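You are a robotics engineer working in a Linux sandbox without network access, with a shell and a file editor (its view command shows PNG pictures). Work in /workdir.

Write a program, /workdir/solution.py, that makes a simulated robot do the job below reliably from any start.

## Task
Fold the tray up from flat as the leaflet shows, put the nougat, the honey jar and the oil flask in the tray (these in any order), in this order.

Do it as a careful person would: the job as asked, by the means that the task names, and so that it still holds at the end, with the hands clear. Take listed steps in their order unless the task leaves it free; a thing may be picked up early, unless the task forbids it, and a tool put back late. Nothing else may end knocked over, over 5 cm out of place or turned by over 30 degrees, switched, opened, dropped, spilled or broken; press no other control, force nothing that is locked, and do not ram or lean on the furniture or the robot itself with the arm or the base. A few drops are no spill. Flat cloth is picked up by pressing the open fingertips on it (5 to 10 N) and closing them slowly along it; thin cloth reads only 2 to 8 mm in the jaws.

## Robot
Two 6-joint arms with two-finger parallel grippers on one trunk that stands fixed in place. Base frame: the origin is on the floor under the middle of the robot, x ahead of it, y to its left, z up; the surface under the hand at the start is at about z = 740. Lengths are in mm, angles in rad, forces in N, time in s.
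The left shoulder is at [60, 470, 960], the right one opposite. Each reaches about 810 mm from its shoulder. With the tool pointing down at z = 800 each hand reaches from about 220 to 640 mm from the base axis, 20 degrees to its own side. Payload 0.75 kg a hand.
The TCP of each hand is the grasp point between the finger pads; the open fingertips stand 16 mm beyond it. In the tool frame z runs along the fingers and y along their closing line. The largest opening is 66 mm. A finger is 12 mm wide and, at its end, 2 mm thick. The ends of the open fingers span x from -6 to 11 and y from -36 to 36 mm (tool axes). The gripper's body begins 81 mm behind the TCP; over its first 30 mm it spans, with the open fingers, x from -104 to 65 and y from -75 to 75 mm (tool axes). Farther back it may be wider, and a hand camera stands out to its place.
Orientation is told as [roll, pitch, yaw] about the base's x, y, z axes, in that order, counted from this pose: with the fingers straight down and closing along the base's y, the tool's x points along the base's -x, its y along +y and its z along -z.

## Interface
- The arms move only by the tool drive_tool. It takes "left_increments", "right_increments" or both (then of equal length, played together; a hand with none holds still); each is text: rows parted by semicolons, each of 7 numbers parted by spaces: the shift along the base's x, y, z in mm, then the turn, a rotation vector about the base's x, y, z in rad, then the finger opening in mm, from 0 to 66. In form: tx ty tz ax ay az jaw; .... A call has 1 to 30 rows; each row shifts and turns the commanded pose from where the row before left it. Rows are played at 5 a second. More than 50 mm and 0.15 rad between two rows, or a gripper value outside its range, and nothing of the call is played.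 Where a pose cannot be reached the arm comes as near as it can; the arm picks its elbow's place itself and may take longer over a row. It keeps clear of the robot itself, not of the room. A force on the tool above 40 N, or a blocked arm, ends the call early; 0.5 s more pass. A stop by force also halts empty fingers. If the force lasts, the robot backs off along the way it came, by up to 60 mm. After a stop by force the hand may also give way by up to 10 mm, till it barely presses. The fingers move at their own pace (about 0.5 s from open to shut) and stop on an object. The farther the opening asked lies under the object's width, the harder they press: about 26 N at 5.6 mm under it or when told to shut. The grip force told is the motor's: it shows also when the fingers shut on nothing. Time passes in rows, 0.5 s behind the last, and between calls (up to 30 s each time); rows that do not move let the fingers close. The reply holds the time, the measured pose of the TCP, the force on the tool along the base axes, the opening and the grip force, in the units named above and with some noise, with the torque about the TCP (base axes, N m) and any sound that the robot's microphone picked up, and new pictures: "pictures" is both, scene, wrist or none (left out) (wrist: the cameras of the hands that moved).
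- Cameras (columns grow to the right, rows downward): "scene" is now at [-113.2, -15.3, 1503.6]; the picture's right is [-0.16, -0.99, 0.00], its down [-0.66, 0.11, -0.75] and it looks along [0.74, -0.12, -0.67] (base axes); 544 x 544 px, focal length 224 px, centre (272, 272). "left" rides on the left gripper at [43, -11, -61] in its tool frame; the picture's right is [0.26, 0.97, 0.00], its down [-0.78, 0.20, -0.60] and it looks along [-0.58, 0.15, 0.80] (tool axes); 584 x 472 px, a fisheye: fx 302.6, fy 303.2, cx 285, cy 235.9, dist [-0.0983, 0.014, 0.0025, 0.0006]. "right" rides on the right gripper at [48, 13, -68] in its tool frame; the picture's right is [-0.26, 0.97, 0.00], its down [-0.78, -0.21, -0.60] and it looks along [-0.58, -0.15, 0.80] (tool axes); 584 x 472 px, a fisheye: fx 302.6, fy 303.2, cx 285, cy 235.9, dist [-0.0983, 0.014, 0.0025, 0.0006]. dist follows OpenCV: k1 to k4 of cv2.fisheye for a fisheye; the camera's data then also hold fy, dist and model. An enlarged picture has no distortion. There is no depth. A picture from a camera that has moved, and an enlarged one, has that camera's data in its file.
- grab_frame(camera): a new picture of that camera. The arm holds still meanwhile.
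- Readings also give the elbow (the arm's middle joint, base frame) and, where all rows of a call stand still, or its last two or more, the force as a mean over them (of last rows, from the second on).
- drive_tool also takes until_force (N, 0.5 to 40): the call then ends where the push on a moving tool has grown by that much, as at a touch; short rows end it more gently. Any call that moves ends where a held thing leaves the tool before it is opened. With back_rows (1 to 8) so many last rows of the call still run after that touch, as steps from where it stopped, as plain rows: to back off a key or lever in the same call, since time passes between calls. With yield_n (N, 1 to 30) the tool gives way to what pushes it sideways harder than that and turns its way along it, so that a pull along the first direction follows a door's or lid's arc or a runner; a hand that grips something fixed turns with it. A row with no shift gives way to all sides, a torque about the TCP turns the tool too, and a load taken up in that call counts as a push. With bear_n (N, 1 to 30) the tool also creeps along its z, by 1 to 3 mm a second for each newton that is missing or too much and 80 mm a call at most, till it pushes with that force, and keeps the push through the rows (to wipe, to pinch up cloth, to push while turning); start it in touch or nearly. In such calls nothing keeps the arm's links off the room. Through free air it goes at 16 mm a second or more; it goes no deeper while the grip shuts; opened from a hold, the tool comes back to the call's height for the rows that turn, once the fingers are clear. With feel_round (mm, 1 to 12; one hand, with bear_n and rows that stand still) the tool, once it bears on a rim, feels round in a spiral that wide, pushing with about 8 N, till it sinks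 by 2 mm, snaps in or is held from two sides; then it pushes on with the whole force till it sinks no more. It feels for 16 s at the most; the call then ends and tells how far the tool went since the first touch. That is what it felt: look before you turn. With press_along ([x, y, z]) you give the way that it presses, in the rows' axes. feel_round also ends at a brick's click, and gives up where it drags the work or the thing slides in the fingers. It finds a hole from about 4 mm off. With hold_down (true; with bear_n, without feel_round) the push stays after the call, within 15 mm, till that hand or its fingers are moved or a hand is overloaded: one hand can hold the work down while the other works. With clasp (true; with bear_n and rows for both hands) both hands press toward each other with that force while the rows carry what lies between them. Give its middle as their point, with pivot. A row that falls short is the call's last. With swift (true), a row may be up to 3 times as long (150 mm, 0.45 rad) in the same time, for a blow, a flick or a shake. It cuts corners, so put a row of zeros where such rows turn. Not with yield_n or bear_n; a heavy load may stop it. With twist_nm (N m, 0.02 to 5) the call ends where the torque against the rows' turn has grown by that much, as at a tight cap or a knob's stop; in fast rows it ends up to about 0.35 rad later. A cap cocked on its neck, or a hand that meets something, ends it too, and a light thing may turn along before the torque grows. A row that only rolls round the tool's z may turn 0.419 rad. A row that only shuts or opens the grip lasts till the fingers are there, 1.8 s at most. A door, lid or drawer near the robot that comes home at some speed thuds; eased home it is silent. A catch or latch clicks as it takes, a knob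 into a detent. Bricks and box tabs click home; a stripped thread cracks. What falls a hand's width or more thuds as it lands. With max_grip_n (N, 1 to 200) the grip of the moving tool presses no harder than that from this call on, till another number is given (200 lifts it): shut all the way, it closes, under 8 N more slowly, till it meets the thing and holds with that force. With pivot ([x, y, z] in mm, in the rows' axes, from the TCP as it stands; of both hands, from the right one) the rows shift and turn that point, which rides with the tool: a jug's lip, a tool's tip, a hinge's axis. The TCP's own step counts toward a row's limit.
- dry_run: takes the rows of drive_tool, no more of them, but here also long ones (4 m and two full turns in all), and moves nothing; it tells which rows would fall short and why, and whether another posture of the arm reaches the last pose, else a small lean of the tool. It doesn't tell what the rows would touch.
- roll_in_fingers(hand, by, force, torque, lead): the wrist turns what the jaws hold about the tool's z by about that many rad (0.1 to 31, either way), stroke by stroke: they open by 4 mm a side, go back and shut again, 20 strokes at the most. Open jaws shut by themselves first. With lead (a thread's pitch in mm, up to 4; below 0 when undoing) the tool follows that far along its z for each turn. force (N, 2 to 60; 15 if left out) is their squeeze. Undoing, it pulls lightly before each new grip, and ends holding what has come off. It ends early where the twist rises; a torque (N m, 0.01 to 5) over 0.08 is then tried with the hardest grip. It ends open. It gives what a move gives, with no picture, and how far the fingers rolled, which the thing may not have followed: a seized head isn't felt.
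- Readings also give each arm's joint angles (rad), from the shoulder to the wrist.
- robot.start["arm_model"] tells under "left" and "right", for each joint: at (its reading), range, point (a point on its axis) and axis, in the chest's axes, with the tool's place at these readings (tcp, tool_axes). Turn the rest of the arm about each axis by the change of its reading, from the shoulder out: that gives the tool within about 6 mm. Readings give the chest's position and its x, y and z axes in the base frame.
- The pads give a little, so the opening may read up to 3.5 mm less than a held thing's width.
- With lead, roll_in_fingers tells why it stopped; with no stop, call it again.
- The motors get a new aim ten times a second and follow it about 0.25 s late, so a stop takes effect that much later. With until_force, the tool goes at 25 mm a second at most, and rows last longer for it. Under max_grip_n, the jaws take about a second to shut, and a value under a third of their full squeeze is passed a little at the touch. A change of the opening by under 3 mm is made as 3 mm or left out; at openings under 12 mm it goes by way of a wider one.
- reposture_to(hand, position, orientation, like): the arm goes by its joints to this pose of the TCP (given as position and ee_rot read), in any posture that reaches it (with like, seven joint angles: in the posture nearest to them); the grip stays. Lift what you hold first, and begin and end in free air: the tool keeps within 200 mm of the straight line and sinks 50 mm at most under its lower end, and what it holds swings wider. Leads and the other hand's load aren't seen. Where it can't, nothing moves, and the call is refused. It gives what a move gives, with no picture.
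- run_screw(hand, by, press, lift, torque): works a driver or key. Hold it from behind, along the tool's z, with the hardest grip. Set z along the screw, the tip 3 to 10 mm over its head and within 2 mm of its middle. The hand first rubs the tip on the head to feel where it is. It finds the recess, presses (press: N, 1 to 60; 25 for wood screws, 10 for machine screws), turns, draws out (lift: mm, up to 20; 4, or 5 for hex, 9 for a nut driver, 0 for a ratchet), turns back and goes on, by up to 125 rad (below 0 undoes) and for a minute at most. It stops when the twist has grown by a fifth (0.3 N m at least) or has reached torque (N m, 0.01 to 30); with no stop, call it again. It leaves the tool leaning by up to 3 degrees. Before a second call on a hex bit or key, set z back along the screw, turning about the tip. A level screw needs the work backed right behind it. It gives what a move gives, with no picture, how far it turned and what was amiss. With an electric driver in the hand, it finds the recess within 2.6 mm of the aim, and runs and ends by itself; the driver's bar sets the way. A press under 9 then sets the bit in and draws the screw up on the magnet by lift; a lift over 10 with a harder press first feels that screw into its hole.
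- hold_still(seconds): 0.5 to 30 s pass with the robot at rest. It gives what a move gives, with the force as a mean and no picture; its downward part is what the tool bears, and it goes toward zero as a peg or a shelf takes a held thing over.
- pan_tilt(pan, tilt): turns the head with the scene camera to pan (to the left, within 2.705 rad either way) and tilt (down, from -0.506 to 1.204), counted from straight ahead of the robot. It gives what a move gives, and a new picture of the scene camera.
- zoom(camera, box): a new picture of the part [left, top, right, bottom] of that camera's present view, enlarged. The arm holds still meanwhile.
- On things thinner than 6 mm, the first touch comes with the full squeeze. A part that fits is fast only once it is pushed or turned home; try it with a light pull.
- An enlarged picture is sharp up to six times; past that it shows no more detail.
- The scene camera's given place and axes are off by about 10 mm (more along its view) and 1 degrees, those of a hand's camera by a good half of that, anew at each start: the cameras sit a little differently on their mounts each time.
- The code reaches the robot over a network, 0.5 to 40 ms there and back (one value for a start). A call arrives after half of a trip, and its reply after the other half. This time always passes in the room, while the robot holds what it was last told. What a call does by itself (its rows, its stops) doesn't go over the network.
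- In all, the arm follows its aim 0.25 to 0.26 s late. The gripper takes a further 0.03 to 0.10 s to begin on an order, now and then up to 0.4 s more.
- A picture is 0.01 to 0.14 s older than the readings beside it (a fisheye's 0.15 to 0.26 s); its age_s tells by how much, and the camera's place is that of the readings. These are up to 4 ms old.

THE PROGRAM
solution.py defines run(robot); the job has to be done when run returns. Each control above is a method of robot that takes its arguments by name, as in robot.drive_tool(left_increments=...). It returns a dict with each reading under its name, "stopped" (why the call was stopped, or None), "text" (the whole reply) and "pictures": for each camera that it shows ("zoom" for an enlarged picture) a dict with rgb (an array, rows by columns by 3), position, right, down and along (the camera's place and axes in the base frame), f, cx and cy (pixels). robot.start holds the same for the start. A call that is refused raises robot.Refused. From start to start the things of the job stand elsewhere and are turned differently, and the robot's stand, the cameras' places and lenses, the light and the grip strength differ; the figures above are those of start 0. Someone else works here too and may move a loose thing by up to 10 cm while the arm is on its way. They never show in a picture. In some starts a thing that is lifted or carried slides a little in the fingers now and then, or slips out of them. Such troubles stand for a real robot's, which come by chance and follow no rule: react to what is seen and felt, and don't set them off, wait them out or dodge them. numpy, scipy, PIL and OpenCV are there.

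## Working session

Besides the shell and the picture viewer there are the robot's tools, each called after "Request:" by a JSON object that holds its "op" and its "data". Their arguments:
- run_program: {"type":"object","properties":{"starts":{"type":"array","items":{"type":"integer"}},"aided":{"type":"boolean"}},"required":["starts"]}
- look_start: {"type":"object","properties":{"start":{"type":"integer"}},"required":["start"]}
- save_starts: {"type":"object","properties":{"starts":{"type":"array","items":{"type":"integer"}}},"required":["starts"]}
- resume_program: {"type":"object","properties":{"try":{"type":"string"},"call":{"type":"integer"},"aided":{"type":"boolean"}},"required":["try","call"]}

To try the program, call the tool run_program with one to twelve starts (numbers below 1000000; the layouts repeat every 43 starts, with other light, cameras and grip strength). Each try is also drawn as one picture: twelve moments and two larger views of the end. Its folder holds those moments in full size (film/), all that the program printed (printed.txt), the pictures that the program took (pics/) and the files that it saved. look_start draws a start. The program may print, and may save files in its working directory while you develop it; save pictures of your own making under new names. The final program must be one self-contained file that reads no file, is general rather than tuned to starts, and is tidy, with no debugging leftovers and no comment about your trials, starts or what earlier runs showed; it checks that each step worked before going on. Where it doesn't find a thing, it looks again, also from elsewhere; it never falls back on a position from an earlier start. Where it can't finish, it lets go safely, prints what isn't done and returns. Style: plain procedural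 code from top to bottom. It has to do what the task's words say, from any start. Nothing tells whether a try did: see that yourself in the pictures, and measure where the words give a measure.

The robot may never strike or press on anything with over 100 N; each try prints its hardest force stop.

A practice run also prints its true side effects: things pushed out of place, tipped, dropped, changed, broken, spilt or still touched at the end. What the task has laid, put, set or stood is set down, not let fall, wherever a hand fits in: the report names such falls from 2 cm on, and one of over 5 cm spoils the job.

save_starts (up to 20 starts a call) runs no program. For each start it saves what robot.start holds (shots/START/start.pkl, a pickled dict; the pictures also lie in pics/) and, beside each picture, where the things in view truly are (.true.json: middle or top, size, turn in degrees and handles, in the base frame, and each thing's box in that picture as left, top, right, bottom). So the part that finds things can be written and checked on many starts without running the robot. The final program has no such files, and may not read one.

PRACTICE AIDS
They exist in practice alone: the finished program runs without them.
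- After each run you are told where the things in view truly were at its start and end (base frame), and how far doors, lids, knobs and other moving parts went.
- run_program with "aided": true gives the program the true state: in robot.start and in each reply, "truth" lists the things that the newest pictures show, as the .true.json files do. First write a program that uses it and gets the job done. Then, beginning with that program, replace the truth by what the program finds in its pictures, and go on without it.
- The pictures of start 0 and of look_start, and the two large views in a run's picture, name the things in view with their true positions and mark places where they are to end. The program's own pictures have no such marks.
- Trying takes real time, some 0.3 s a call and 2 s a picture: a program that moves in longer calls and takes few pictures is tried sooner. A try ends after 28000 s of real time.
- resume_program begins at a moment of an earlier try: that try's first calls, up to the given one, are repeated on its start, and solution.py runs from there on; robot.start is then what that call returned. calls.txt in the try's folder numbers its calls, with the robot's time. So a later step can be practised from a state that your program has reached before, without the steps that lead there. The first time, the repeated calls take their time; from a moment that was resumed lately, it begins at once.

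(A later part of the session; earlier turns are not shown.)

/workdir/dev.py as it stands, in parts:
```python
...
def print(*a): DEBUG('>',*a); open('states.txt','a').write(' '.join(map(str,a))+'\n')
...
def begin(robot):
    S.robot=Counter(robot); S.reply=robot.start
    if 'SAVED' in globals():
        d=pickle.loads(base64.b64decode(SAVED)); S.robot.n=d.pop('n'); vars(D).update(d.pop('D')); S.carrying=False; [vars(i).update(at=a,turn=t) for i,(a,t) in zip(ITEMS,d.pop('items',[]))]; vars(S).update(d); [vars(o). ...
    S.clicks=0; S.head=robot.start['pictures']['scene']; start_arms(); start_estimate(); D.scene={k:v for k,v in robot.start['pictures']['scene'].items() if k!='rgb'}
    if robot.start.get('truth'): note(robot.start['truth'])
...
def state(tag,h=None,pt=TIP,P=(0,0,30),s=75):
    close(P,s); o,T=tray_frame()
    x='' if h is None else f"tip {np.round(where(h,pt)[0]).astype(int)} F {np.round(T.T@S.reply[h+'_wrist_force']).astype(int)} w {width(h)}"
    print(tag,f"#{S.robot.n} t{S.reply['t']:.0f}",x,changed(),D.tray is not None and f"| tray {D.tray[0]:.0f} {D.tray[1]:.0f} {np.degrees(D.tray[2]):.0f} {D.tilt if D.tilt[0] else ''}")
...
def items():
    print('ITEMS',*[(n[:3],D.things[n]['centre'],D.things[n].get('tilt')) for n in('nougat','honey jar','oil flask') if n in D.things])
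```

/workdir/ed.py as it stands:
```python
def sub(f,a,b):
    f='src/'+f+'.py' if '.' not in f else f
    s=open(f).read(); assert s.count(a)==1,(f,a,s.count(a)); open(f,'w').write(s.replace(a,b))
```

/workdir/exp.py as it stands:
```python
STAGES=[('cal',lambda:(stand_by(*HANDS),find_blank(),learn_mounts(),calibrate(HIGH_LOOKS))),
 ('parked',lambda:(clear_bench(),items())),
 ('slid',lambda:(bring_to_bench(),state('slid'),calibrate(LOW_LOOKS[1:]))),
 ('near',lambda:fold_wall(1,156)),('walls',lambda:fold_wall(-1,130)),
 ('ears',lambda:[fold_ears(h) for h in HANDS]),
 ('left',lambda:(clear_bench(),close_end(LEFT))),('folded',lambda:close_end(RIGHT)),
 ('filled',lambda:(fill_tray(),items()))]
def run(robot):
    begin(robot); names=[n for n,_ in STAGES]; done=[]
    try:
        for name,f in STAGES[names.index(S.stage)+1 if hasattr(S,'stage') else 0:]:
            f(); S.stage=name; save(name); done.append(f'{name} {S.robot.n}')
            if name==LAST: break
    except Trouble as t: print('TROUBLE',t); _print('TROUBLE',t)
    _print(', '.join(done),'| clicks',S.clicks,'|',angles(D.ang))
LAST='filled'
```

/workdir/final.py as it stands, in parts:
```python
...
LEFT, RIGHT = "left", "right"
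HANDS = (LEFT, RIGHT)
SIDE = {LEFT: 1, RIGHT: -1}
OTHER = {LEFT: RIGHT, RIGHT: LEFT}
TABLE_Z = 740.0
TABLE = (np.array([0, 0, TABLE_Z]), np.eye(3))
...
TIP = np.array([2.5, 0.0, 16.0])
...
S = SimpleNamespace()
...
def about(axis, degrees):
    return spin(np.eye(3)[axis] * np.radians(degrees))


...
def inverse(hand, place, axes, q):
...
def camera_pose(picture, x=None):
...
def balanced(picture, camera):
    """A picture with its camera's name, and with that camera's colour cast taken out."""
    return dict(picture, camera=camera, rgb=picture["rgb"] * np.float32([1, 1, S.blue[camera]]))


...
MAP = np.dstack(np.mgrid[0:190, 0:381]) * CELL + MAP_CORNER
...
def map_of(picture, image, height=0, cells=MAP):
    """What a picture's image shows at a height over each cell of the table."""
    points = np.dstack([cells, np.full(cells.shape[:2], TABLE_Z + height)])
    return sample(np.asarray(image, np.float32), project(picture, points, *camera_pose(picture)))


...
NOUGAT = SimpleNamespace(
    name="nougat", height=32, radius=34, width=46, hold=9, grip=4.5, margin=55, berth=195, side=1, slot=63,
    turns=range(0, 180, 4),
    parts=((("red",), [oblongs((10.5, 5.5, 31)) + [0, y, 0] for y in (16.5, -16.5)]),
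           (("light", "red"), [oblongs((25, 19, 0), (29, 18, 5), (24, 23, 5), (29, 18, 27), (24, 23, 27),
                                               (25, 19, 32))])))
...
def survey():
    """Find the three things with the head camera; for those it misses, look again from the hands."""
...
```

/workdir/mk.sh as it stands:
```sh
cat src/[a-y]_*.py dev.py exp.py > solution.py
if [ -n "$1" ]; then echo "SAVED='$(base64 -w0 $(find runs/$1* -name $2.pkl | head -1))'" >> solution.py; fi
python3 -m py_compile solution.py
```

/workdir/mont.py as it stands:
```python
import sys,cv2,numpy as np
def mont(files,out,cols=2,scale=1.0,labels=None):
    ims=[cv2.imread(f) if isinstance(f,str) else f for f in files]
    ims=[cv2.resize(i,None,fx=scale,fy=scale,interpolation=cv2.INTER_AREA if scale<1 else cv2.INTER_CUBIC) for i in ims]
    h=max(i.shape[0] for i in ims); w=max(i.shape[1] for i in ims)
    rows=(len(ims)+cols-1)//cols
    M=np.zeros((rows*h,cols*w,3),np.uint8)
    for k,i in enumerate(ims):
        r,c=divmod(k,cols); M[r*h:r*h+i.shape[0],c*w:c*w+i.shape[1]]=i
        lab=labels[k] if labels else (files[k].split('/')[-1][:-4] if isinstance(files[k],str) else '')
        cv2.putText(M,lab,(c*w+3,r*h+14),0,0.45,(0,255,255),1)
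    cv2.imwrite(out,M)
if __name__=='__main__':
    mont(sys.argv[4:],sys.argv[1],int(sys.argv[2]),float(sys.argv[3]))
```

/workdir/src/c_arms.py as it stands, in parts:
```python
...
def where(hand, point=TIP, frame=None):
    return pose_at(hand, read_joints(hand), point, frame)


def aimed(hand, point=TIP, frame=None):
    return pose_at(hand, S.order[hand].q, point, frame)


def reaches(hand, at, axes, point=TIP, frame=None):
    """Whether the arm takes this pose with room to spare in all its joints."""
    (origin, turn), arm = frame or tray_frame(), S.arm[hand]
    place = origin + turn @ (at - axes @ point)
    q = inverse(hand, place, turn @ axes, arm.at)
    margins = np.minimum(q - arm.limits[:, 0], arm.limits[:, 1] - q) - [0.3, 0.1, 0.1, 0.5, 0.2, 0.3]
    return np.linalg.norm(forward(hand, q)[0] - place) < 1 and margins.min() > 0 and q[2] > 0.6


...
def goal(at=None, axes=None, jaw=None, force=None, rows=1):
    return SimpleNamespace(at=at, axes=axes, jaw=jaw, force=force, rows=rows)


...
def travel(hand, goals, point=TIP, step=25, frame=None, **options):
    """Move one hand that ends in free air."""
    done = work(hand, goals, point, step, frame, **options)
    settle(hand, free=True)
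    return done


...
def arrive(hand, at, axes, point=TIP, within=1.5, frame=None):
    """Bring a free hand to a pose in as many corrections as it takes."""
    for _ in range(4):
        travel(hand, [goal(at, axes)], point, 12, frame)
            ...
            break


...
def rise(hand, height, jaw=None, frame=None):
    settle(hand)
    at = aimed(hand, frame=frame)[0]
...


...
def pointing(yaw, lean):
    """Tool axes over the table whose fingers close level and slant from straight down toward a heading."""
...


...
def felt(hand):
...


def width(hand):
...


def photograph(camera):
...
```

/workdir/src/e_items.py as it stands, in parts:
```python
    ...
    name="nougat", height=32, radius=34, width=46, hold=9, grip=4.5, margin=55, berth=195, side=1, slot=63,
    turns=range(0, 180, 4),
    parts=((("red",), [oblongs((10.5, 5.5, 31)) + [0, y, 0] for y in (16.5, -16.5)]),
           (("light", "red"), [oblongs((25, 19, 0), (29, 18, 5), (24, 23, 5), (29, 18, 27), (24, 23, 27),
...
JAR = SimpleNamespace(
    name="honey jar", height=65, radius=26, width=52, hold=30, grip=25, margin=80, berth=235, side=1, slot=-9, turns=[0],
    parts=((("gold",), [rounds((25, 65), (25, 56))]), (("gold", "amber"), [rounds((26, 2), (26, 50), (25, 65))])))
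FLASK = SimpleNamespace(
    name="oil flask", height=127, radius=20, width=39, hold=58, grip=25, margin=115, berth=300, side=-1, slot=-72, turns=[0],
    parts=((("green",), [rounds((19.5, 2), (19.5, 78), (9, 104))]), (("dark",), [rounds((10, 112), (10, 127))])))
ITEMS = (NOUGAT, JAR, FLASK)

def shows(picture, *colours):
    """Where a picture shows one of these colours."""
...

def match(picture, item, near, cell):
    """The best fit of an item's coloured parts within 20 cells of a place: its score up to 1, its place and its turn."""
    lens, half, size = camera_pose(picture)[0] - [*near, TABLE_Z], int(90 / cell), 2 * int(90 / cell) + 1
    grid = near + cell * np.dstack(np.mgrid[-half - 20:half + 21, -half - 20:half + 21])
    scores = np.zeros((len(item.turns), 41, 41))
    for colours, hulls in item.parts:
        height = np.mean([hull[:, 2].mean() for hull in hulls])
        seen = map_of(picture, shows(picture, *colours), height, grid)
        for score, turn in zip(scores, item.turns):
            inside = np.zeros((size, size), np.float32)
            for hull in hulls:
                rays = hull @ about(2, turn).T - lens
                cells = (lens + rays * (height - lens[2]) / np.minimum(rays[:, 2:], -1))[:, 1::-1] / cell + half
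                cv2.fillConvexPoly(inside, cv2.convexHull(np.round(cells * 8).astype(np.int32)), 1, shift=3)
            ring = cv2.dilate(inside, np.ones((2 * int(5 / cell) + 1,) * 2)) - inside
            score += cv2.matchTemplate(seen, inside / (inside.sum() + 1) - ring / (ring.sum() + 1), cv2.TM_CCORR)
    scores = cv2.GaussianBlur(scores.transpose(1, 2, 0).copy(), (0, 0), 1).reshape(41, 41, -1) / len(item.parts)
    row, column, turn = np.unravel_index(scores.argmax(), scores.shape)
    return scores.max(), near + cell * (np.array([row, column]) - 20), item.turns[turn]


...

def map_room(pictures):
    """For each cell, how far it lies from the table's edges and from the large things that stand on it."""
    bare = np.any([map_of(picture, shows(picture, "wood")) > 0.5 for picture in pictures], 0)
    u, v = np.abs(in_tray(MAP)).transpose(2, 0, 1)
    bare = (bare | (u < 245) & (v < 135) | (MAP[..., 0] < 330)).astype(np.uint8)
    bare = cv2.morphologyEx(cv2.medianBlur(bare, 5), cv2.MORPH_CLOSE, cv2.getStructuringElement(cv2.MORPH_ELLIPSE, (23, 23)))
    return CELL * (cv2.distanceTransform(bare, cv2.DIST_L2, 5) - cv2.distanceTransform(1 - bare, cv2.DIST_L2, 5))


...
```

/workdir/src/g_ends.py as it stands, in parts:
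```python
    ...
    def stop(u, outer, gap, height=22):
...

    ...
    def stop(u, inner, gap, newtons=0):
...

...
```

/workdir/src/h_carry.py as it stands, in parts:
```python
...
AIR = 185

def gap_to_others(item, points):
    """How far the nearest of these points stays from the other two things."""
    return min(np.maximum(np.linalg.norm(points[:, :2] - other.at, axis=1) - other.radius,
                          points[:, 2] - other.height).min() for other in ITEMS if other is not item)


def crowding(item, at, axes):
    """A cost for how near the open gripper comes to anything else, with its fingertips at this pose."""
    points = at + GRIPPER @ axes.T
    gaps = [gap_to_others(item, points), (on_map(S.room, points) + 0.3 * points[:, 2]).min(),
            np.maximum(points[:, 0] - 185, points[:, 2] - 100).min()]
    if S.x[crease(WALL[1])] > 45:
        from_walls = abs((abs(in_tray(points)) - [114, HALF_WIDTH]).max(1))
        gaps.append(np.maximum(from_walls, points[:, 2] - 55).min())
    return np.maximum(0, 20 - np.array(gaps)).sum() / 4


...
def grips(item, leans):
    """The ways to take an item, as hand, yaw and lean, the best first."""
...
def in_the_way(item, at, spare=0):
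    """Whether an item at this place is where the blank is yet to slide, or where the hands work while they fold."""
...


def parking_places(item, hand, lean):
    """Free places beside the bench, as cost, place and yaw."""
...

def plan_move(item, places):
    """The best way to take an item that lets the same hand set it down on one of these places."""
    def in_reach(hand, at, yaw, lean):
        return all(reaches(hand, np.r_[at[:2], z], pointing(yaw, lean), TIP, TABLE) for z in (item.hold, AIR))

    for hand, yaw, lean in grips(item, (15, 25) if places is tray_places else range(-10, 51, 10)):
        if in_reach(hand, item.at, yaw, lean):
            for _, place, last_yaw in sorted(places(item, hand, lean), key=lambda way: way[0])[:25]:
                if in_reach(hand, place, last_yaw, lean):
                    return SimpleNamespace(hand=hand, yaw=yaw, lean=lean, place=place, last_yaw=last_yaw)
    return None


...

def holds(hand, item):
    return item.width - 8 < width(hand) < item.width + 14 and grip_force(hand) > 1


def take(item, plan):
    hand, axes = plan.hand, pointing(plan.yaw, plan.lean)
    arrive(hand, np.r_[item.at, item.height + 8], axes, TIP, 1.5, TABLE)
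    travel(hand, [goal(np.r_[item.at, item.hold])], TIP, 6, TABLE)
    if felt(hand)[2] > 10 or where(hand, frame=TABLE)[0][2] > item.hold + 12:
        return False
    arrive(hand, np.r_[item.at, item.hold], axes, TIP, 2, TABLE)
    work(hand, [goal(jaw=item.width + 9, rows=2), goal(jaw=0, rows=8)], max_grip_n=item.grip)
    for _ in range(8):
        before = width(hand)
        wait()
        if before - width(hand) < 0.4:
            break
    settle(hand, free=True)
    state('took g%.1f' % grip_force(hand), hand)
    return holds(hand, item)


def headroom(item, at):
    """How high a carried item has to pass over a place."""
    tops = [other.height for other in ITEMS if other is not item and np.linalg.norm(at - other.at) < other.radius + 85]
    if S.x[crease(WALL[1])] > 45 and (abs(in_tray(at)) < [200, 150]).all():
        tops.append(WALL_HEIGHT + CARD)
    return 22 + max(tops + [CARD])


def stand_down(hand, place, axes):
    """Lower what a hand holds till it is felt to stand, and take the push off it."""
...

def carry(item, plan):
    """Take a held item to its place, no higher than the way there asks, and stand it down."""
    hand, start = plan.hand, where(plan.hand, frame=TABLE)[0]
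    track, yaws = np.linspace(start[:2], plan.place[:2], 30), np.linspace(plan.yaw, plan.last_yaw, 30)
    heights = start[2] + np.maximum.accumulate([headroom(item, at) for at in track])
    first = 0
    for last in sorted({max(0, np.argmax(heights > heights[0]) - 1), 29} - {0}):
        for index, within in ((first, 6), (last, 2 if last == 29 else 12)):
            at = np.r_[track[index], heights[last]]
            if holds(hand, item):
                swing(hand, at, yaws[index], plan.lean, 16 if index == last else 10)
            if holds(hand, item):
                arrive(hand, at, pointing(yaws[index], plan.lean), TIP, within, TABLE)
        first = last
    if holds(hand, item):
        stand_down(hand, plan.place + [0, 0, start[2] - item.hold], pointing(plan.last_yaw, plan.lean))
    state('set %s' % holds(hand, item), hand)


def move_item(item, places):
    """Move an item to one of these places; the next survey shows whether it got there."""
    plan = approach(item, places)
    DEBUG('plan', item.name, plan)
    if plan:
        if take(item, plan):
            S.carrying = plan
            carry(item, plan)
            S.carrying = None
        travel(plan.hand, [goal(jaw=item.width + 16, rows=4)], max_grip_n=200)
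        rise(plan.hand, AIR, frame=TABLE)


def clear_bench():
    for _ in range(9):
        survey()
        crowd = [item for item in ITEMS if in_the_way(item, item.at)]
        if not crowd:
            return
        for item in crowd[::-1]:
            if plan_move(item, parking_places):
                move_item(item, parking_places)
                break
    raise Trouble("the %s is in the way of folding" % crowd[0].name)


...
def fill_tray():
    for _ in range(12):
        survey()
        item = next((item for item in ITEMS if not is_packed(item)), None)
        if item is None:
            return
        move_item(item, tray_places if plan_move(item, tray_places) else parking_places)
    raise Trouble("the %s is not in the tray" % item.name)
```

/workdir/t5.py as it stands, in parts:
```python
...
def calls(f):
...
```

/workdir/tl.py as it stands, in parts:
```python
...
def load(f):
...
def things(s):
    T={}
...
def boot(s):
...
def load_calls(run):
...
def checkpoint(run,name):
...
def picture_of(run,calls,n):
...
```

```bash
cd /workdir && grep -c "set False" runs/07[0-5]*/states.txt | grep -v ":0"; ls runs/075_start23/pics | grep png | tail -75 | head -24 | tr '\n' ' '; python3 - <<'EOF'
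import glob
exec(open('tl.py').read())
from mont import mont
run='runs/075_start23'; checkpoint(run,'folded'); calls=load_calls(run)
print(calls[806][3]['text'][:900])
ps=[picture_of(run,calls,n) for n in (816,824,829)]
print([p['file'] for p in ps])
z=sorted(glob.glob(run+'/pics/*_zoom.png'),key=lambda f:int(f.split('/')[-1].split('_')[0]))
mont([p['rgb'][...,::-1].copy() for p in ps]+[z[-1]],'tmp/m.png',2,1,['816','824','829','zoom'])
print(json.dumps(things(23)['oil flask']),json.dumps(things(23)['honey jar']),json.dumps(things(23)['nougat']))
EOF
```

```text
runs/075_start23/states.txt:1
658_left.png 670_zoom.png 673_right.png 692_zoom.png 695_right.png 708_right.png 709_zoom.png 722_zoom.png 727_zoom.png 731_zoom.png 736_zoom.png 744_right.png 745_zoom.png 754_zoom.png 758_right.png 759_zoom.png 766_zoom.png 767_zoom.png 768_zoom.png 774_left.png 781_zoom.png 802_zoom.png 806_zoom.png 807_zoom.png t: 1048.7
left_position: [340.1, 238.7, 1176.0]
left_ee_rot: [0.06, -0.047, -0.014]
left_wrist_force: [-0.1, 0.3, -0.6]
left_ft_torque: [0.06, -0.02, 0.01]
left_width: 66.0
left_gripper_force: 0.0
left_joint angles: [0.731, 0.103, 0.0, 1.045, -0.082, 1.995, 0.686]
left_elbow: [126.9, 410.1, 1252.1]
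right_position: [356.9, -303.1, 838.9]
right_ee_rot: [0.033, -0.265, 0.679]
right_wrist_force: [0.5, 0.4, 1.9]
right_ft_torque: [-0.07, 0.12, 0.04]
right_width: 0.6
right_gripper_force: 0.0
right_joint angles: [0.459, 0.096, 0.0, 2.304, 0.188, 0.497, -0.38]
right_elbow: [139.0, -430.9, 1252.9]
right joints allow a turn about the tool's z of: [3.316, -2.618]
chest position: [0.1, 0.2, 959.9]
chest axes: [[1.0, 0.0, 0.0], [0.0, 1.0, 0.0], [0.0, 0.0, 1.0]]
head pan, tilt: [0.257, 1.065]
stopped in row 13 (right hand): the held thing left the tool; the commanded pose is now the measured one
['runs/075_start23/pics/876_left.json', 'runs/075_start23/pics/884_right.json', 'runs/075_start23/pics/889_right.json']
{"name": "oil flask", "centre": [319.0, -185.0, 803.0], "size": [39.0, 39.0, 127.0], "yaw": 27.0, "tilt": 0, "foot_top_z": [740.0, 867.0], "box": [108, 135, 191, 230]} {"name": "honey jar", "centre": [507.0, 349.0, 772.0], "size": [52.0, 52.0, 65.0], "yaw": -61.0, "tilt": 0, "foot_top_z": [740.0, 805.0]} {"name": "nougat", "centre": [394.0, 479.0, 756.0], "size": [58.0, 46.0, 32.0], "yaw": 16.0, "tilt": 0, "foot_top_z": [740.0, 772.0]}
```

View /workdir/tmp/m.png

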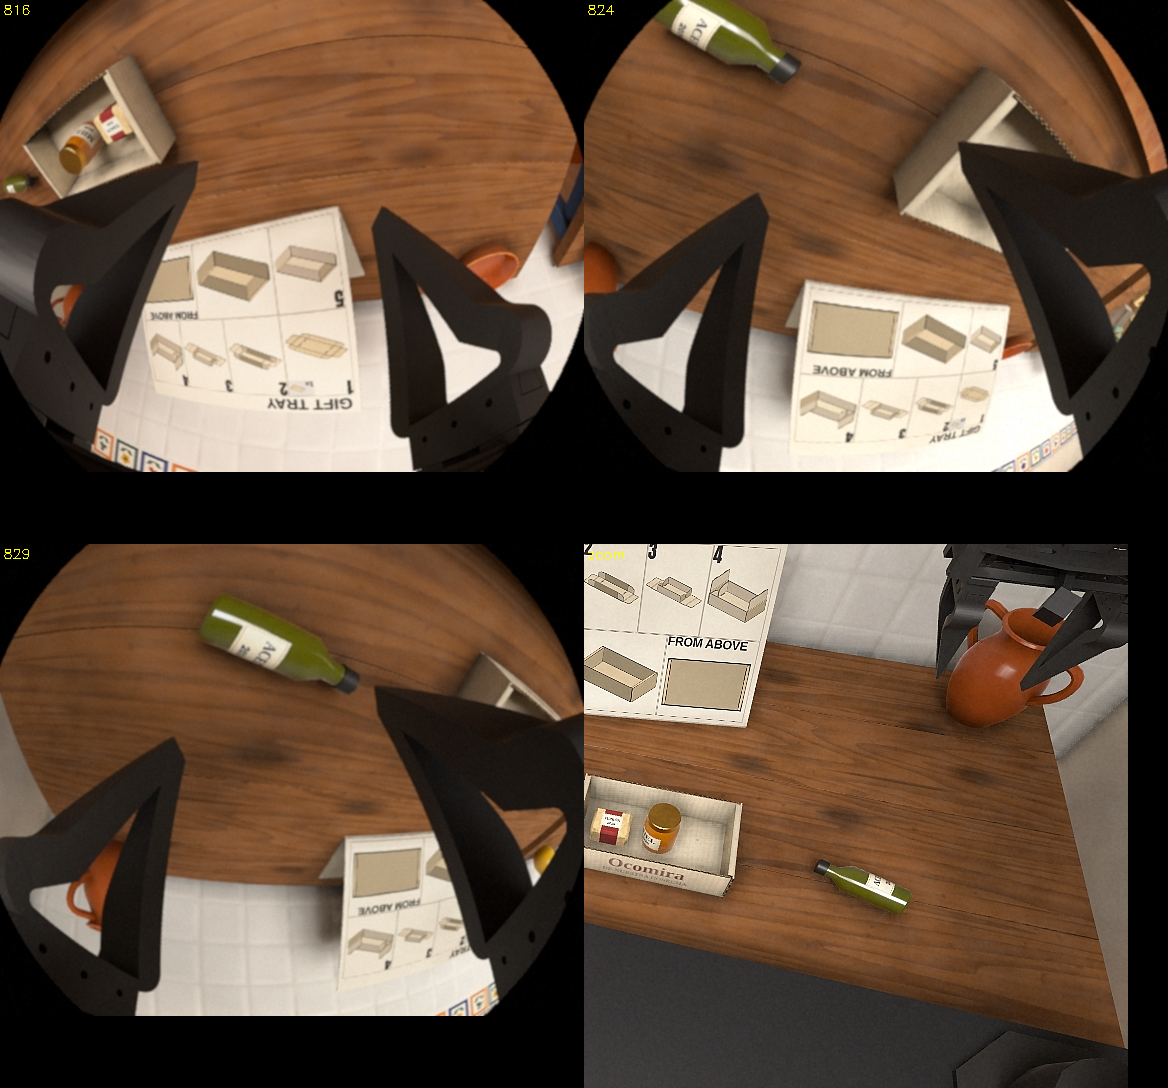

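```bash
cd /workdir && cat > tmp/reach.py <<'EOF'
exec(open('tl.py').read())
boot(0); print(S.arm[RIGHT].limits.T)
def joints(hand,at,yaw,lean):
    arm=S.arm[hand]; axes=pointing(yaw,lean); place=TABLE[0]+at-axes@TIP
    q=inverse(hand,place,axes,arm.at); return q
def ok(hand,at,yaw,lean):
    return reaches(hand,np.array(at,float),pointing(yaw,lean),TIP,TABLE) and joints(hand,np.array(at,float),yaw,lean)[4]>0.2
print('final poses, right hand')
for lean in (55,-52):
  for x in (340,400,460,520,580):
    print(lean,x,[yaw for yaw in range(-150,151,30) if all(ok(RIGHT,[x,-490,z],yaw,lean) for z in (51,AIR))])
print('picks')
for x,y in ((280,-450),(280,-300),(300,-150),(376,-307),(400,-480),(500,-450),(500,-300),(550,-150),(400,0),(600,-300)):
    row=''
    for turn in range(0,360,15):
        c='.'
        for hand in (LEFT,RIGHT):
            for yaw,lean,m in ((turn,-35,'n'),(turn+180,38,'p')):
                yaw=(yaw+180)%360-180
                if abs(yaw)<150 and all(ok(hand,[x,y,z],yaw,lean) for z in (11,135)): c=m if hand==RIGHT else m.upper()
        row+=c
    print(x,y,row)
EOF
python3 tmp/reach.py
```

```text
[[-3.05 -1.82  0.03 -3.05 -1.83 -3.05]
 [ 3.05  1.22  3.11  3.05  2.2   3.05]]
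final poses, right hand
55 340 [-90, 90]
55 400 [-120, -90, -60, 60, 90, 120]
55 460 [-120, -90, -60, 60, 90, 120]
55 520 [-90, -60, -30, 30, 60, 90]
55 580 [-90, -60, -30, 30, 60, 90]
-52 340 [-150, -120, -90, -60, -30, 0, 30, 60, 90, 120, 150]
-52 400 [-150, -120, -90, -60, 60, 90, 120, 150]
-52 460 [-150, -120, -90, -60, 60, 90, 120, 150]
-52 520 [-150, -120, -90, 90, 120, 150]
-52 580 [-150, -120, -90, 90, 120, 150]
picks
280 -450 nnnnnnnnnn.....nnnnnnnnn
280 -300 nnnnnnnpppp.....nnnpppnn
300 -150 nnnnnnnpppppppp..pppppnn
376 -307 nnnnnppppppp...nppppppnn
400 -480 nnnppppppp.....ppppppnnn
500 -450 .nnppppppppp..ppppppppnn
500 -300 ....npppppppp..pppppppn.
550 -150 .........ppppp.ppppp....
400 0 ...NPPPP..Ppppp..ppppn..
600 -300 ........ppppp..ppppn....
```

```bash
cd /workdir && mkdir -p old/075 && cp src/*.py old/075/ && python3 - <<'EOF'
from ed import sub
# ---- items
sub('e_items','''    turns=range(0, 180, 4),
''','''    turns=range(0, 180, 4), lying=False, waist=None,
''')
sub('e_items','''side=1, slot=-9, turns=[0],
''','''side=1, slot=-9,
    turns=[0], lying=False, waist=43,
''')
sub('e_items','''side=-1, slot=-72, turns=[0],
''','''side=-1, slot=-72,
    turns=[0], lying=False, waist=56,
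''')
s=open('src/e_items.py').read()
a=s.index('def match('); b=s.index('def map_room(')
s=s[:a]+'''def shape_of(item, lying):
    """An item's parts and the turns to try; a toppled one has its top toward x and its waist over the origin."""
    if not lying:
        return item.parts, item.turns
    return [(colours, [(hull - [0, 0, item.waist]) @ about(1, 90).T + [0, 0, item.radius] for hull in hulls])
            for colours, hulls in item.parts], range(0, 360, 6)


def match(picture, item, lying, near, cell):
    """The best fit of an item's coloured parts within 20 cells of a place: its score up to 1, its place and its turn."""
    lens, half, size = camera_pose(picture)[0] - [*near, TABLE_Z], int(90 / cell), 2 * int(90 / cell) + 1
    grid = near + cell * np.dstack(np.mgrid[-half - 20:half + 21, -half - 20:half + 21])
    parts, turns = shape_of(item, lying)
    scores = np.zeros((len(turns), 41, 41))
    for colours, hulls in parts:
        height = np.mean([hull[:, 2].mean() for hull in hulls])
        seen = map_of(picture, shows(picture, *colours), height, grid)
        for score, turn in zip(scores, turns):
            inside = np.zeros((size, size), np.float32)
            for hull in hulls:
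                rays = hull @ about(2, turn).T - lens
                cells = (lens + rays * (height - lens[2]) / np.minimum(rays[:, 2:], -1))[:, 1::-1] / cell + half
                cv2.fillConvexPoly(inside, cv2.convexHull(np.round(cells * 8).astype(np.int32)), 1, shift=3)
            ring = cv2.dilate(inside, np.ones((2 * int(5 / cell) + 1,) * 2)) - inside
            score += cv2.matchTemplate(seen, inside / (inside.sum() + 1) - ring / (ring.sum() + 1), cv2.TM_CCORR)
    scores = cv2.GaussianBlur(scores.transpose(1, 2, 0).copy(), (0, 0), 1).reshape(41, 41, -1) / len(parts)
    row, column, turn = np.unravel_index(scores.argmax(), scores.shape)
    return SimpleNamespace(score=scores.max() * (0.9 if lying else 1), lying=lying, turn=turns[turn],
                           at=near + cell * (np.array([row, column]) - 20))


def spot(picture, item, allowed):
    """Look for an item, upright or toppled, over the allowed cells; notes its place and tells whether it is there."""
    fits = [SimpleNamespace(score=0)]
    for lying in (False, True) if item.waist else (False,):
        colours, hulls = shape_of(item, lying)[0][0]
        blobs = cv2.GaussianBlur(map_of(picture, shows(picture, *colours), hulls[0][:, 2].mean()), (0, 0), 4) * allowed
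        for _ in range(3):
            near = MAP.reshape(-1, 2)[blobs.argmax()]
            if blobs.max() > 0.03:
                fits.append(match(picture, item, lying, near, 2))
            blobs[np.linalg.norm(MAP - near, axis=2) < 45] = 0
    best = max(fits, key=lambda fit: fit.score)
    if best.score > 0.15 and picture["camera"] in HANDS:
        best = match(picture, item, best.lying, best.at, 1)
    DEBUG('spot', item.name, picture['camera'], {k: np.round(v, 2).tolist() for k, v in vars(best).items()}, [round(float(max([0] + [f.score for f in fits[1:] if f.lying == l])), 2) for l in (0, 1)])
    if best.score > 0.22:
        item.at, item.turn, item.lying = best.at, best.turn, best.lying
    return best.score > 0.22


'''+s[b:]
open('src/e_items.py','w').write(s)
EOF
cat > tmp/spot2.py <<'EOF'
exec(open('tl.py').read())
import re
def DEBUG(*a): S.dbg=a
def scene_pics(run):
    fs=sorted(glob.glob(run+'/pics/*_zoom.json'),key=lambda f:int(f.split('/')[-1].split('_')[0]))
    return fs
table=(abs(MAP[...,0]-490)<300)&(abs(MAP[...,1])<640)
if __name__=='__main__':
  run='runs/075_start23'; checkpoint(run,'folded'); calls=load_calls(run)
  for n in (794,816,824,829):
    p=picture_of(run,calls,n); p=balanced(p,p['camera']); t=time.time(); spot(p,FLASK,table); print(n,S.dbg[2:],round(time.time()-t,1))
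  p=balanced(load(scene_pics(run)[-1][:-5]),'scene'); 
  for it in ITEMS: spot(p,it,table); print(S.dbg[1:])
  for run in sorted(glob.glob('runs/07[35]_*')):
    checkpoint(run,'cal'); calls=load_calls(run); out=[]
    L=[l.split() for l in open(run+'/log.txt') if re.match(r'\d+ spot (honey|oil) \w+ (left|right)',l)]
    for l in L:
        p=picture_of(run,calls,int(l[0])); p=balanced(p,p['camera']); it=JAR if l[2]=='honey' else FLASK
        spot(p,it,table); out.append(f"{l[2][0]}{S.dbg[-1][0]:.2f}/{S.dbg[-1][1]:.2f}")
    fs=[f for f in scene_pics(run)]
    for f,it in ((fs[2],JAR),(fs[3],FLASK),(fs[-3],JAR),(fs[-1],FLASK)):
        spot(balanced(load(f[:-5]),'scene'),it,table); out.append(f"S{it.name[0]}{S.dbg[-1][0]:.2f}/{S.dbg[-1][1]:.2f}")
    print(run[5:],*out)
EOF
python3 tmp/spot2.py
```

```text
Traceback (most recent call last):
  File "/workdir/tmp/spot2.py", line 11, in <module>
    p=picture_of(run,calls,n); p=balanced(p,p['camera']); t=time.time(); spot(p,FLASK,table); print(n,S.dbg[2:],round(time.time()-t,1))
                                                                         ~~~~^^^^^^^^^^^^^^^
  File "<string>", line 879, in spot
numpy._core._exceptions._UFuncOutputCastingError: Cannot cast ufunc 'multiply' output from dtype('float64') to dtype('bool') with casting rule 'same_kind'
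```

```bash
cd /workdir && sed -i 's/{k: np.round(v, 2).tolist() for/{k: np.round(v * 1.0, 2).tolist() for/' src/e_items.py && python3 tmp/spot2.py
```

```text
794 ('right', {'score': 0.67, 'lying': 0.0, 'turn': 0.0, 'at': [333.0, -488.0]}, [0.6, 0.33]) 0.3
816 ('left', {'score': 0.34, 'lying': 1.0, 'turn': 72.0, 'at': [370.0, -324.0]}, [0.22, 0.32]) 0.5
824 ('right', {'score': 0.4, 'lying': 1.0, 'turn': 72.0, 'at': [371.0, -315.0]}, [0.28, 0.35]) 0.5
829 ('right', {'score': 0.43, 'lying': 1.0, 'turn': 72.0, 'at': [370.0, -316.0]}, [0.18, 0.42]) 0.5
('nougat', 'scene', {'score': 0.28, 'lying': 0.0, 'turn': 88.0, 'at': [334.0, 60.0]}, [0.28, 0.0])
('honey jar', 'scene', {'score': 0.59, 'lying': 0.0, 'turn': 0.0, 'at': [390.0, -16.0]}, [0.59, 0.56])
('oil flask', 'scene', {'score': 0.4, 'lying': 1.0, 'turn': 72.0, 'at': [370.0, -316.0]}, [0.1, 0.4])
073_start10 o0.66/0.34 o0.65/0.32 h0.73/0.55 h0.79/0.48 h0.77/0.48 o0.67/0.34 Sh0.66/0.61 So0.68/0.60 Sh0.64/0.58 So0.64/0.55
073_start12 o0.59/0.29 h0.79/0.49 h0.79/0.47 o0.60/0.31 Sh0.74/0.68 So0.55/0.54 Sh0.65/0.60 So0.63/0.54
073_start13 o0.61/0.33 h0.77/0.52 h0.77/0.48 o0.64/0.35 Sh0.70/0.66 So0.60/0.59 Sh0.64/0.59 So0.55/0.47
073_start14 o0.62/0.30 h0.79/0.47 Sh0.69/0.66 So0.65/0.64 Sh0.00/0.00 So0.00/0.00
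073_start15 o0.61/0.35 h0.78/0.51 h0.77/0.50 o0.62/0.33 Sh0.68/0.66 So0.68/0.61 Sh0.65/0.59 So0.68/0.56
073_start16 o0.58/0.32 h0.76/0.48 h0.74/0.49 o0.63/0.32 o0.63/0.33 Sh0.72/0.68 So0.52/0.46 Sh0.65/0.56 So0.55/0.44
073_start17 o0.59/0.31 h0.78/0.49 h0.76/0.50 h0.77/0.46 o0.61/0.33 Sh0.70/0.66 So0.67/0.59 Sh0.67/0.60 So0.65/0.55
073_start18 o0.57/0.28 h0.79/0.48 h0.77/0.47 o0.61/0.29 Sh0.71/0.68 So0.58/0.51 Sh0.68/0.58 So0.67/0.55
075_start19 o0.64/0.35 h0.79/0.51 h0.76/0.49 o0.67/0.37 Sh0.74/0.68 So0.68/0.59 Sh0.65/0.56 So0.63/0.54
075_start20 o0.61/0.37 h0.77/0.50 h0.77/0.47 o0.66/0.37 Sh0.62/0.59 So0.67/0.59 Sh0.61/0.53 So0.65/0.54
075_start21 o0.66/0.33 h0.79/0.48 h0.78/0.48 o0.67/0.36 Sh0.69/0.66 So0.68/0.58 Sh0.64/0.58 So0.58/0.51
075_start22 o0.63/0.32 h0.74/0.49 h0.73/0.48 o0.63/0.35 Sh0.67/0.62 So0.65/0.58 Sh0.67/0.56 So0.67/0.56
075_start23 o0.61/0.32 h0.75/0.49 h0.74/0.46 h0.75/0.48 o0.61/0.33 o0.22/0.32 o0.25/0.35 o0.17/0.42 o0.22/0.33 o0.25/0.35 o0.19/0.40 o0.21/0.36 o0.26/0.37 o0.17/0.39 o0.21/0.33 o0.23/0.40 o0.18/0.45 o0.22/0.35 o0.23/0.34 o0.18/0.40 o0.23/0.36 o0.22/0.34 o0.18/0.41 o0.21/0.34 o0.21/0.40 o0.18/0.45 o0.21/0.34 o0.26/0.37 o0.17/0.40 o0.22/0.33 o0.25/0.36 o0.19/0.40 Sh0.55/0.50 So0.69/0.61 Sh0.60/0.56 So0.12/0.40
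075_start24 o0.65/0.29 o0.58/0.29 h0.77/0.48 h0.75/0.46 o0.59/0.31 Sh0.66/0.62 So0.57/0.52 Sh0.65/0.55 So0.62/0.54
075_start25 o0.62/0.32 h0.76/0.48 h0.75/0.48 o0.65/0.35 Sh0.69/0.67 So0.64/0.61 Sh0.64/0.57 So0.63/0.55
075_start26 o0.65/0.33 h0.74/0.49 o0.61/0.32 Sh0.53/0.46 So0.64/0.56 Sh0.63/0.58 So0.65/0.54
```

```bash
cd /workdir && python3 - <<'EOF'
from ed import sub
sub('e_items','''SimpleNamespace(score=scores.max() * (0.9 if lying else 1), lying=lying, turn=turns[turn],
                           at=near + cell * (np.array([row, column]) - 20))''','''SimpleNamespace(score=scores.max(), lying=lying, turn=turns[turn], at=near + cell * (np.array([row, column]) - 20))''')
sub('e_items','''    fits = [SimpleNamespace(score=0)]''','''    fits = [SimpleNamespace(score=0, lying=False)]''')
sub('e_items','''key=lambda fit: fit.score)''','''key=lambda fit: fit.score * (0.72 if fit.lying else 1))''')

sub('c_arms','''def reaches(hand, at, axes, point=TIP, frame=None):
    """Whether the arm takes this pose with room to spare in all its joints."""''','''def reaches(hand, at, axes, point=TIP, frame=None, bend=-2):
    """Whether the arm takes this pose with room to spare in all its joints, and its wrist bent by so much at least."""''')
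sub('c_arms','''margins.min() > 0 and q[2] > 0.6''','''margins.min() > 0 and q[2] > 0.6 and q[4] > bend''')

s=open('src/h_carry.py').read()
a=s.index('def gap_to_others('); b=s.index('def crowding(')
s=s[:a]+'''def footprint(item):
    return item.height / 2 + 8 if item.lying else item.radius


def gap_to_others(item, points):
    """How far the nearest of these points stays from the other two things."""
    return min(np.maximum(np.linalg.norm(points[:, :2] - other.at, axis=1) - footprint(other),
                          points[:, 2] - other.height).min() for other in ITEMS if other is not item)


'''+s[b:]
a=s.index('def plan_move('); b=s.index('def holds(')
s=s[:a]+'''def plan_righting(item):
    """How to take a toppled item across its waist and stand it up, or else lay it down where that can be done."""
    for leans in (((0, -40, 50), (180, 42, -48)), ((0, 0, 0), (180, 0, 0), (0, 25, 25), (180, 25, 25))):
        plans = []
        for hand in HANDS:
            for half, lean, last_lean in leans:
                yaw, last_yaw = (item.turn + half + 180) % 360 - 180, np.copysign(90, last_lean) * SIDE[hand]
                grip = [0, 0, item.radius] + 9 * pointing(yaw, lean)[:, 2]
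                start = np.r_[item.at, 0] + grip
                for cost, place, _ in sorted(parking_places(item, hand, 0), key=lambda way: way[0])[:12]:
                    place[2] = grip[2] if lean == last_lean else item.waist - 6
                    track = np.linspace([*start[:2], 90, yaw, lean], [*place[:2], 90, last_yaw, last_lean], 9)
                    poses = [(*start, yaw, lean), (*item.at, AIR, yaw, lean / 3), *track, (*place, last_yaw, last_lean)]
                    if all(reaches(hand, np.array(pose[:3]), pointing(*pose[3:]), TIP, TABLE, 0.2) for pose in poses):
                        cost += crowding(item, start, pointing(yaw, lean)) + abs(last_yaw - yaw) / 180
                        plans.append(SimpleNamespace(hand=hand, grip=grip, yaw=yaw, lean=lean, place=place, cost=cost,
                                                     last_yaw=last_yaw, last_lean=last_lean))
                        break
        if plans:
            return min(plans, key=lambda plan: plan.cost)
    return None


def plan_move(item, places):
    """The best way to take an item that lets the same hand set it down on one of these places."""
    def in_reach(hand, at, yaw, lean):
        return all(reaches(hand, np.r_[at[:2], z], pointing(yaw, lean), TIP, TABLE) for z in (item.hold, AIR))

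    if item.lying:
        return plan_righting(item)
    for hand, yaw, lean in grips(item, (15, 25) if places is tray_places else range(-10, 51, 10)):
        if in_reach(hand, item.at, yaw, lean):
            for _, place, last_yaw in sorted(places(item, hand, lean), key=lambda way: way[0])[:25]:
                if in_reach(hand, place, last_yaw, lean):
                    return SimpleNamespace(hand=hand, grip=np.array([0, 0, item.hold]), yaw=yaw, lean=lean, place=place,
                                           last_yaw=last_yaw, last_lean=lean)
    return None


def swing(hand, at, yaw, lean, step):
    """Move a hand to a place, turning it by way of straight ahead and never through its wrist's stop."""
    start, axes = aimed(hand, frame=TABLE)
    first_yaw = np.degrees(np.arctan2(-axes[0, 1], axes[1, 1]))
    first_lean = np.degrees(np.arctan2(axes[:, 2] @ about(2, first_yaw)[:, 0], -axes[2, 2]))
    poses = np.linspace([*start, first_yaw, first_lean], [*at, yaw, lean], 5)[1:]
    return travel(hand, [goal(pose[:3], pointing(*pose[3:])) for pose in poses], TIP, step, TABLE)


def approach(item, places):
    """Bring a hand over an item until its camera shows it right under the fingers; gives the plan for moving it."""
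    hand = None
    for _ in range(4):
        plan, planned = plan_move(item, places), SimpleNamespace(**vars(item))
        if not plan or hand == OTHER[plan.hand]:
            return None
        hand, lean = plan.hand, plan.lean / 3 if item.lying else plan.lean
        swing(hand, np.r_[item.at, AIR], plan.yaw, lean, 30)
        for _ in range(3):
            hover = np.r_[item.at, item.height + 22]
            arrive(hand, hover, pointing(plan.yaw, lean), TIP, 3, TABLE)
            seen = spot(photograph(hand), item, np.linalg.norm(MAP - item.at, axis=2) < 150)
            turned = abs((item.turn - planned.turn + 90) % 180 - 90) > 8 or item.lying != planned.lying
            if not seen or turned or np.linalg.norm(item.at - planned.at) > 25:
                break
            if np.linalg.norm(item.at - hover[:2]) < 5:
                return plan
        rise(hand, AIR, frame=TABLE)
        if not seen:
            break
    return None


'''+s[b:]
open('src/h_carry.py','w').write(s)
sub('h_carry','''item.width - 8 < width(hand)''','''0.62 * item.width < width(hand)''')
sub('h_carry','''    hand, axes = plan.hand, pointing(plan.yaw, plan.lean)
    arrive(hand, np.r_[item.at, item.height + 8], axes, TIP, 1.5, TABLE)
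    travel(hand, [goal(np.r_[item.at, item.hold])], TIP, 6, TABLE)
    if felt(hand)[2] > 10 or where(hand, frame=TABLE)[0][2] > item.hold + 12:
        return False
    arrive(hand, np.r_[item.at, item.hold], axes, TIP, 2, TABLE)
''','''    hand, at, axes = plan.hand, np.r_[item.at, 0] + plan.grip, pointing(plan.yaw, plan.lean)
    arrive(hand, np.r_[at[:2], (item.width + 10 if item.lying else item.height) + 8], axes, TIP, 1.5, TABLE)
    travel(hand, [goal(at)], TIP, 6, TABLE)
    if felt(hand)[2] > 10 or where(hand, frame=TABLE)[0][2] > at[2] + 12:
        return False
    arrive(hand, at, axes, TIP, 2, TABLE)
''')
s=open('src/h_carry.py').read()
a=s.index('def carry('); b=s.index('def move_item(')
s=s[:a]+'''def carry(item, plan):
    """Take a held item to its place, no higher than the way there asks, and stand it down."""
    hand, start = plan.hand, where(plan.hand, frame=TABLE)[0]
    place = plan.place + [0, 0, start[2] - plan.grip[2]]
    track = np.linspace([*start[:2], plan.yaw, plan.lean], [*place[:2], plan.last_yaw, plan.last_lean], 30)
    heights = (place[2] if item.lying else start[2]) + np.maximum.accumulate([headroom(item, at) for at in track[:, :2]])
    first = 0
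    for last in sorted({max(0, np.argmax(heights > heights[0]) - 1), 29} - {0}):
        for index, within in ((first, 6), (last, 2 if last == 29 else 12)):
            at, (yaw, lean) = np.r_[track[index, :2], heights[last]], track[index, 2:]
            if holds(hand, item):
                swing(hand, at, yaw, lean, 16 if index == last else 10)
            if holds(hand, item):
                arrive(hand, at, pointing(yaw, lean), TIP, within, TABLE)
        first = last
    if holds(hand, item):
        stand_down(hand, place, pointing(plan.last_yaw, plan.last_lean))
    state('set %s' % holds(hand, item), hand)


'''+s[b:]
open('src/h_carry.py','w').write(s)
sub('h_carry','''        rise(plan.hand, AIR, frame=TABLE)


def clear_bench''','''        rise(plan.hand, AIR - 30 * item.lying, frame=TABLE)


def clear_bench''') if 0 else None
sub('h_carry','''if in_the_way(item, item.at)]''','''if item.lying or in_the_way(item, item.at)]''')
sub('h_carry','''    for _ in range(9):
        survey()
        crowd''','''    for _ in range(14):
        survey()
        crowd''')
sub('h_carry','''    for _ in range(12):
        survey()
        item = next''','''    for _ in range(16):
        survey()
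        item = next''')
sub('h_carry','''np.linalg.norm(at - other.at) < other.radius + 85]''','''np.linalg.norm(at - other.at) < footprint(other) + 85]''')
sub('dev.py','''[vars(i).update(at=a,turn=t) for i,(a,t) in zip(ITEMS,d.pop('items',[]))]''','''[vars(i).update(at=a[0],turn=a[1]) for i,a in zip(ITEMS,d.pop('items',[]))]''')
EOF
sed -n '/^def move_item/,$p' src/h_carry.py
cat > tmp/right.py <<'EOF'
exec(open('tl.py').read())
run='runs/075_start23'; checkpoint(run,'folded')
NOUGAT.at=np.array([384.,60]); JAR.at=np.array([390.,-16]); FLASK.lying=True
for x,y in ((280,-450),(280,-300),(300,-170),(376,-307),(400,-480),(500,-450),(500,-300),(550,-150),(600,-300),(400,300)):
    row=''; t=time.time()
    for turn in range(0,360,18):
        FLASK.at=np.array([x,y],float); FLASK.turn=turn; p=plan_righting(FLASK)
        c='.' if not p else {-40:'n',42:'p',0:'t',25:'t'}[p.lean]
        row+=c.upper() if p and p.hand==LEFT else c
    print(x,y,row,round((time.time()-t)/20,2))
EOF
python3 tmp/right.py
```

```text
def move_item(item, places):
    """Move an item to one of these places; the next survey shows whether it got there."""
    plan = approach(item, places)
    DEBUG('plan', item.name, plan)
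    if plan:
        if take(item, plan):
            S.carrying = plan
            carry(item, plan)
            S.carrying = None
        travel(plan.hand, [goal(jaw=item.width + 16, rows=4)], max_grip_n=200)
        rise(plan.hand, AIR, frame=TABLE)


def clear_bench():
    for _ in range(14):
        survey()
        crowd = [item for item in ITEMS if item.lying or in_the_way(item, item.at)]
        if not crowd:
            return
        for item in crowd[::-1]:
            if plan_move(item, parking_places):
                move_item(item, parking_places)
                break
    raise Trouble("the %s is in the way of folding" % crowd[0].name)


def bring_to_bench():
    for _ in range(3):
        slide_blank()
        calibrate(LOW_LOOKS[:1])
        clear_bench()
        if (abs(S.x[TRAY] - BENCH) < [18, 18, 0.07]).all():
            return
    raise Trouble("the flat tray does not slide to where it can be folded")


def is_packed(item):
    return (abs(in_tray(item.at)) < [98, 54]).all()


def fill_tray():
    for _ in range(16):
        survey()
        item = next((item for item in ITEMS if not is_packed(item)), None)
        if item is None:
            return
        move_item(item, tray_places if plan_move(item, tray_places) else parking_places)
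    raise Trouble("the %s is not in the tray" % item.name)
280 -450 nnnnnnnnnnttnnnnnnnn 0.3
280 -300 nnnnnnpppnttttnnnnnn 0.35
300 -170 nnnnnnppppppttnnnnpp 0.28
376 -307 nnnnnnpppptttnnnnnnn 0.32
400 -480 nnnnnnppnttnnppnppnn 0.3
500 -450 ttnnnnppppttnnnnnnnn 0.36
500 -300 ttttnnpppppttnnnnnnt 0.43
550 -150 ttttt....ppptnnn.... 0.76
600 -300 tttttt.pppptpnnn.ttt 0.62
400 300 NNNNNNNNTTNPPPPNNNNN 0.29
```

```bash
cd /workdir && python3 - <<'EOF'
from ed import sub
sub('h_carry','''                    if all(reaches(hand, np.array(pose[:3]), pointing(*pose[3:]), TIP, TABLE, 0.2) for pose in poses):''','''                    if abs(yaw) < 170 and all(reaches(hand, np.array(p[:3]), pointing(*p[3:]), TIP, TABLE, 0.2) for p in poses):''')
EOF
sh mk.sh 075_start23 folded
```

```text
(no output)
```

Request:
{"op": "resume_program", "data": {"try": "runs/075_start23", "call": 707, "aided": true}}

```text
start 23: the program ran to its end; ended at 1725 s after 513 calls; force stops 0; side effects: none; picture: runs/076_start23/film.png
truly, at the start (base frame, mm): tray middle [487.0, 22.0, 741.0], turned -72.0 degrees; nougat middle [394.0, 479.0, 756.0], turned 16.0 degrees; tray inside top [490.0, 23.0, 743.0], turned -72.0 degrees; honey jar middle [507.0, 349.0, 772.0], turned -61.0 degrees; oil flask middle [319.0, -185.0, 803.0], turned 27.0 degrees; tray front wall middle [398.0, -7.0, 741.0], turned to 0.0 degrees (shut 90.0, open 0.0); tray right front ear middle [443.0, -144.0, 741.0], turned to 0.0 degrees (shut 90.0, open 0.0); tray left front ear middle [355.0, 131.0, 741.0], turned to 0.0 degrees (shut 90.0, open 0.0); tray left inner wall middle [424.0, 216.0, 741.0], turned to 0.0 degrees (shut 90.0, open 0.0); tray left wall top middle [433.0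, 188.0, 741.0], turned to 0.0 degrees (shut 90.0, open 0.0); tray left outer wall middle [442.0, 160.0, 741.0], turned to 0.0 degrees (shut 90.0, open 0.0); tray right outer wall middle [531.0, -117.0, 741.0], turned to 0.0 degrees (shut 90.0, open 0.0); tray left back ear middle [530.0, 187.0, 741.0], turned to 0.0 degrees (shut 90.0, open 0.0); tray right wall top middle [540.0, -145.0, 741.0], turned to 0.0 degrees (shut 90.0, open 0.0); tray right inner wall middle [549.0, -173.0, 741.0], turned to 0.0 degrees (shut 90.0, open 0.0); tray back wall middle [575.0, 50.0, 741.0], turned to 0.0 degrees (shut 90.0, open 0.0)
truly, at the end (base frame, mm): tray middle [386.0, 5.0, 741.0], turned -90.0 degrees; nougat middle [388.0, 65.0, 759.0], turned -90.0 degrees; tray inside top [390.0, 5.0, 743.0], turned -90.0 degrees; honey jar middle [389.0, -10.0, 775.0], turned -140.0 degrees; oil flask middle [384.0, -189.0, 760.0], turned -11.0 degrees; tray right wall top middle [386.0, -110.0, 795.0], turned to 86.0 degrees (shut 90.0, open 0.0); tray right outer wall middle [386.0, -114.0, 768.0], turned to 89.5 degrees (shut 90.0, open 0.0); tray right inner wall middle [386.0, -106.0, 769.0], turned to 93.2 degrees (shut 90.0, open 0.0); tray front wall middle [319.0, 5.0, 768.0], turned to 89.4 degrees (shut 90.0, open 0.0); tray back wall middle [453.0, 5.0, 768.0], turned to 89.4 degrees (shut 90.0, open 0.0); tray left wall top middle [386.0, 120.0, 795.0], turned to 85.4 degrees (shut 90.0, open 0.0); tray left inner wall middle [386.0, 116.0, 769.0], turned to 93.8 degrees (shut 90.0, open 0.0)
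truly, parts that move: tray front wall turns from 90 (shut) to 0 (open) degrees: 0 at the start, 0 to 144.5 on the way, 89.4 at the end; tray right front ear turns from 90 (shut) to 0 (open) degrees: 0 at the start, -23.4 to 149.6 on the way, 89.6 at the end; tray left front ear turns from 90 (shut) to 0 (open) degrees: 0 at the start, -23.4 to 148.8 on the way, 89.6 at the end; tray left inner wall turns from 90 (shut) to 0 (open) degrees: 0 at the start, -0.5 to 111.3 on the way, 93.8 at the end; tray left wall top turns from 90 (shut) to 0 (open) degrees: 0 at the start, 0 to 98.4 on the way, 85.4 at the end; tray left outer wall turns from 90 (shut) to 0 (open) degrees: 0 at the start, -0.1 to 90.6 on the way, 89.5 at the end; tray right outer wall turns from 90 (shut) to 0 (open) degrees: 0 at the start, -0.1 to 90.5 on the way, 89.5 at the end; tray left back ear turns from 90 (shut) to 0 (open) degrees: 0 at the start, -0.1 to 148.5 on the way, 89.6 at the end
TROUBLE the oil flask is not in the tray
 | clicks 4 | N=89 F=89 LN=90 LF=90 RN=90 RF=90 Lo=90 Lt=85 Li=94 Ro=90 Rt=86 Ri=93
```

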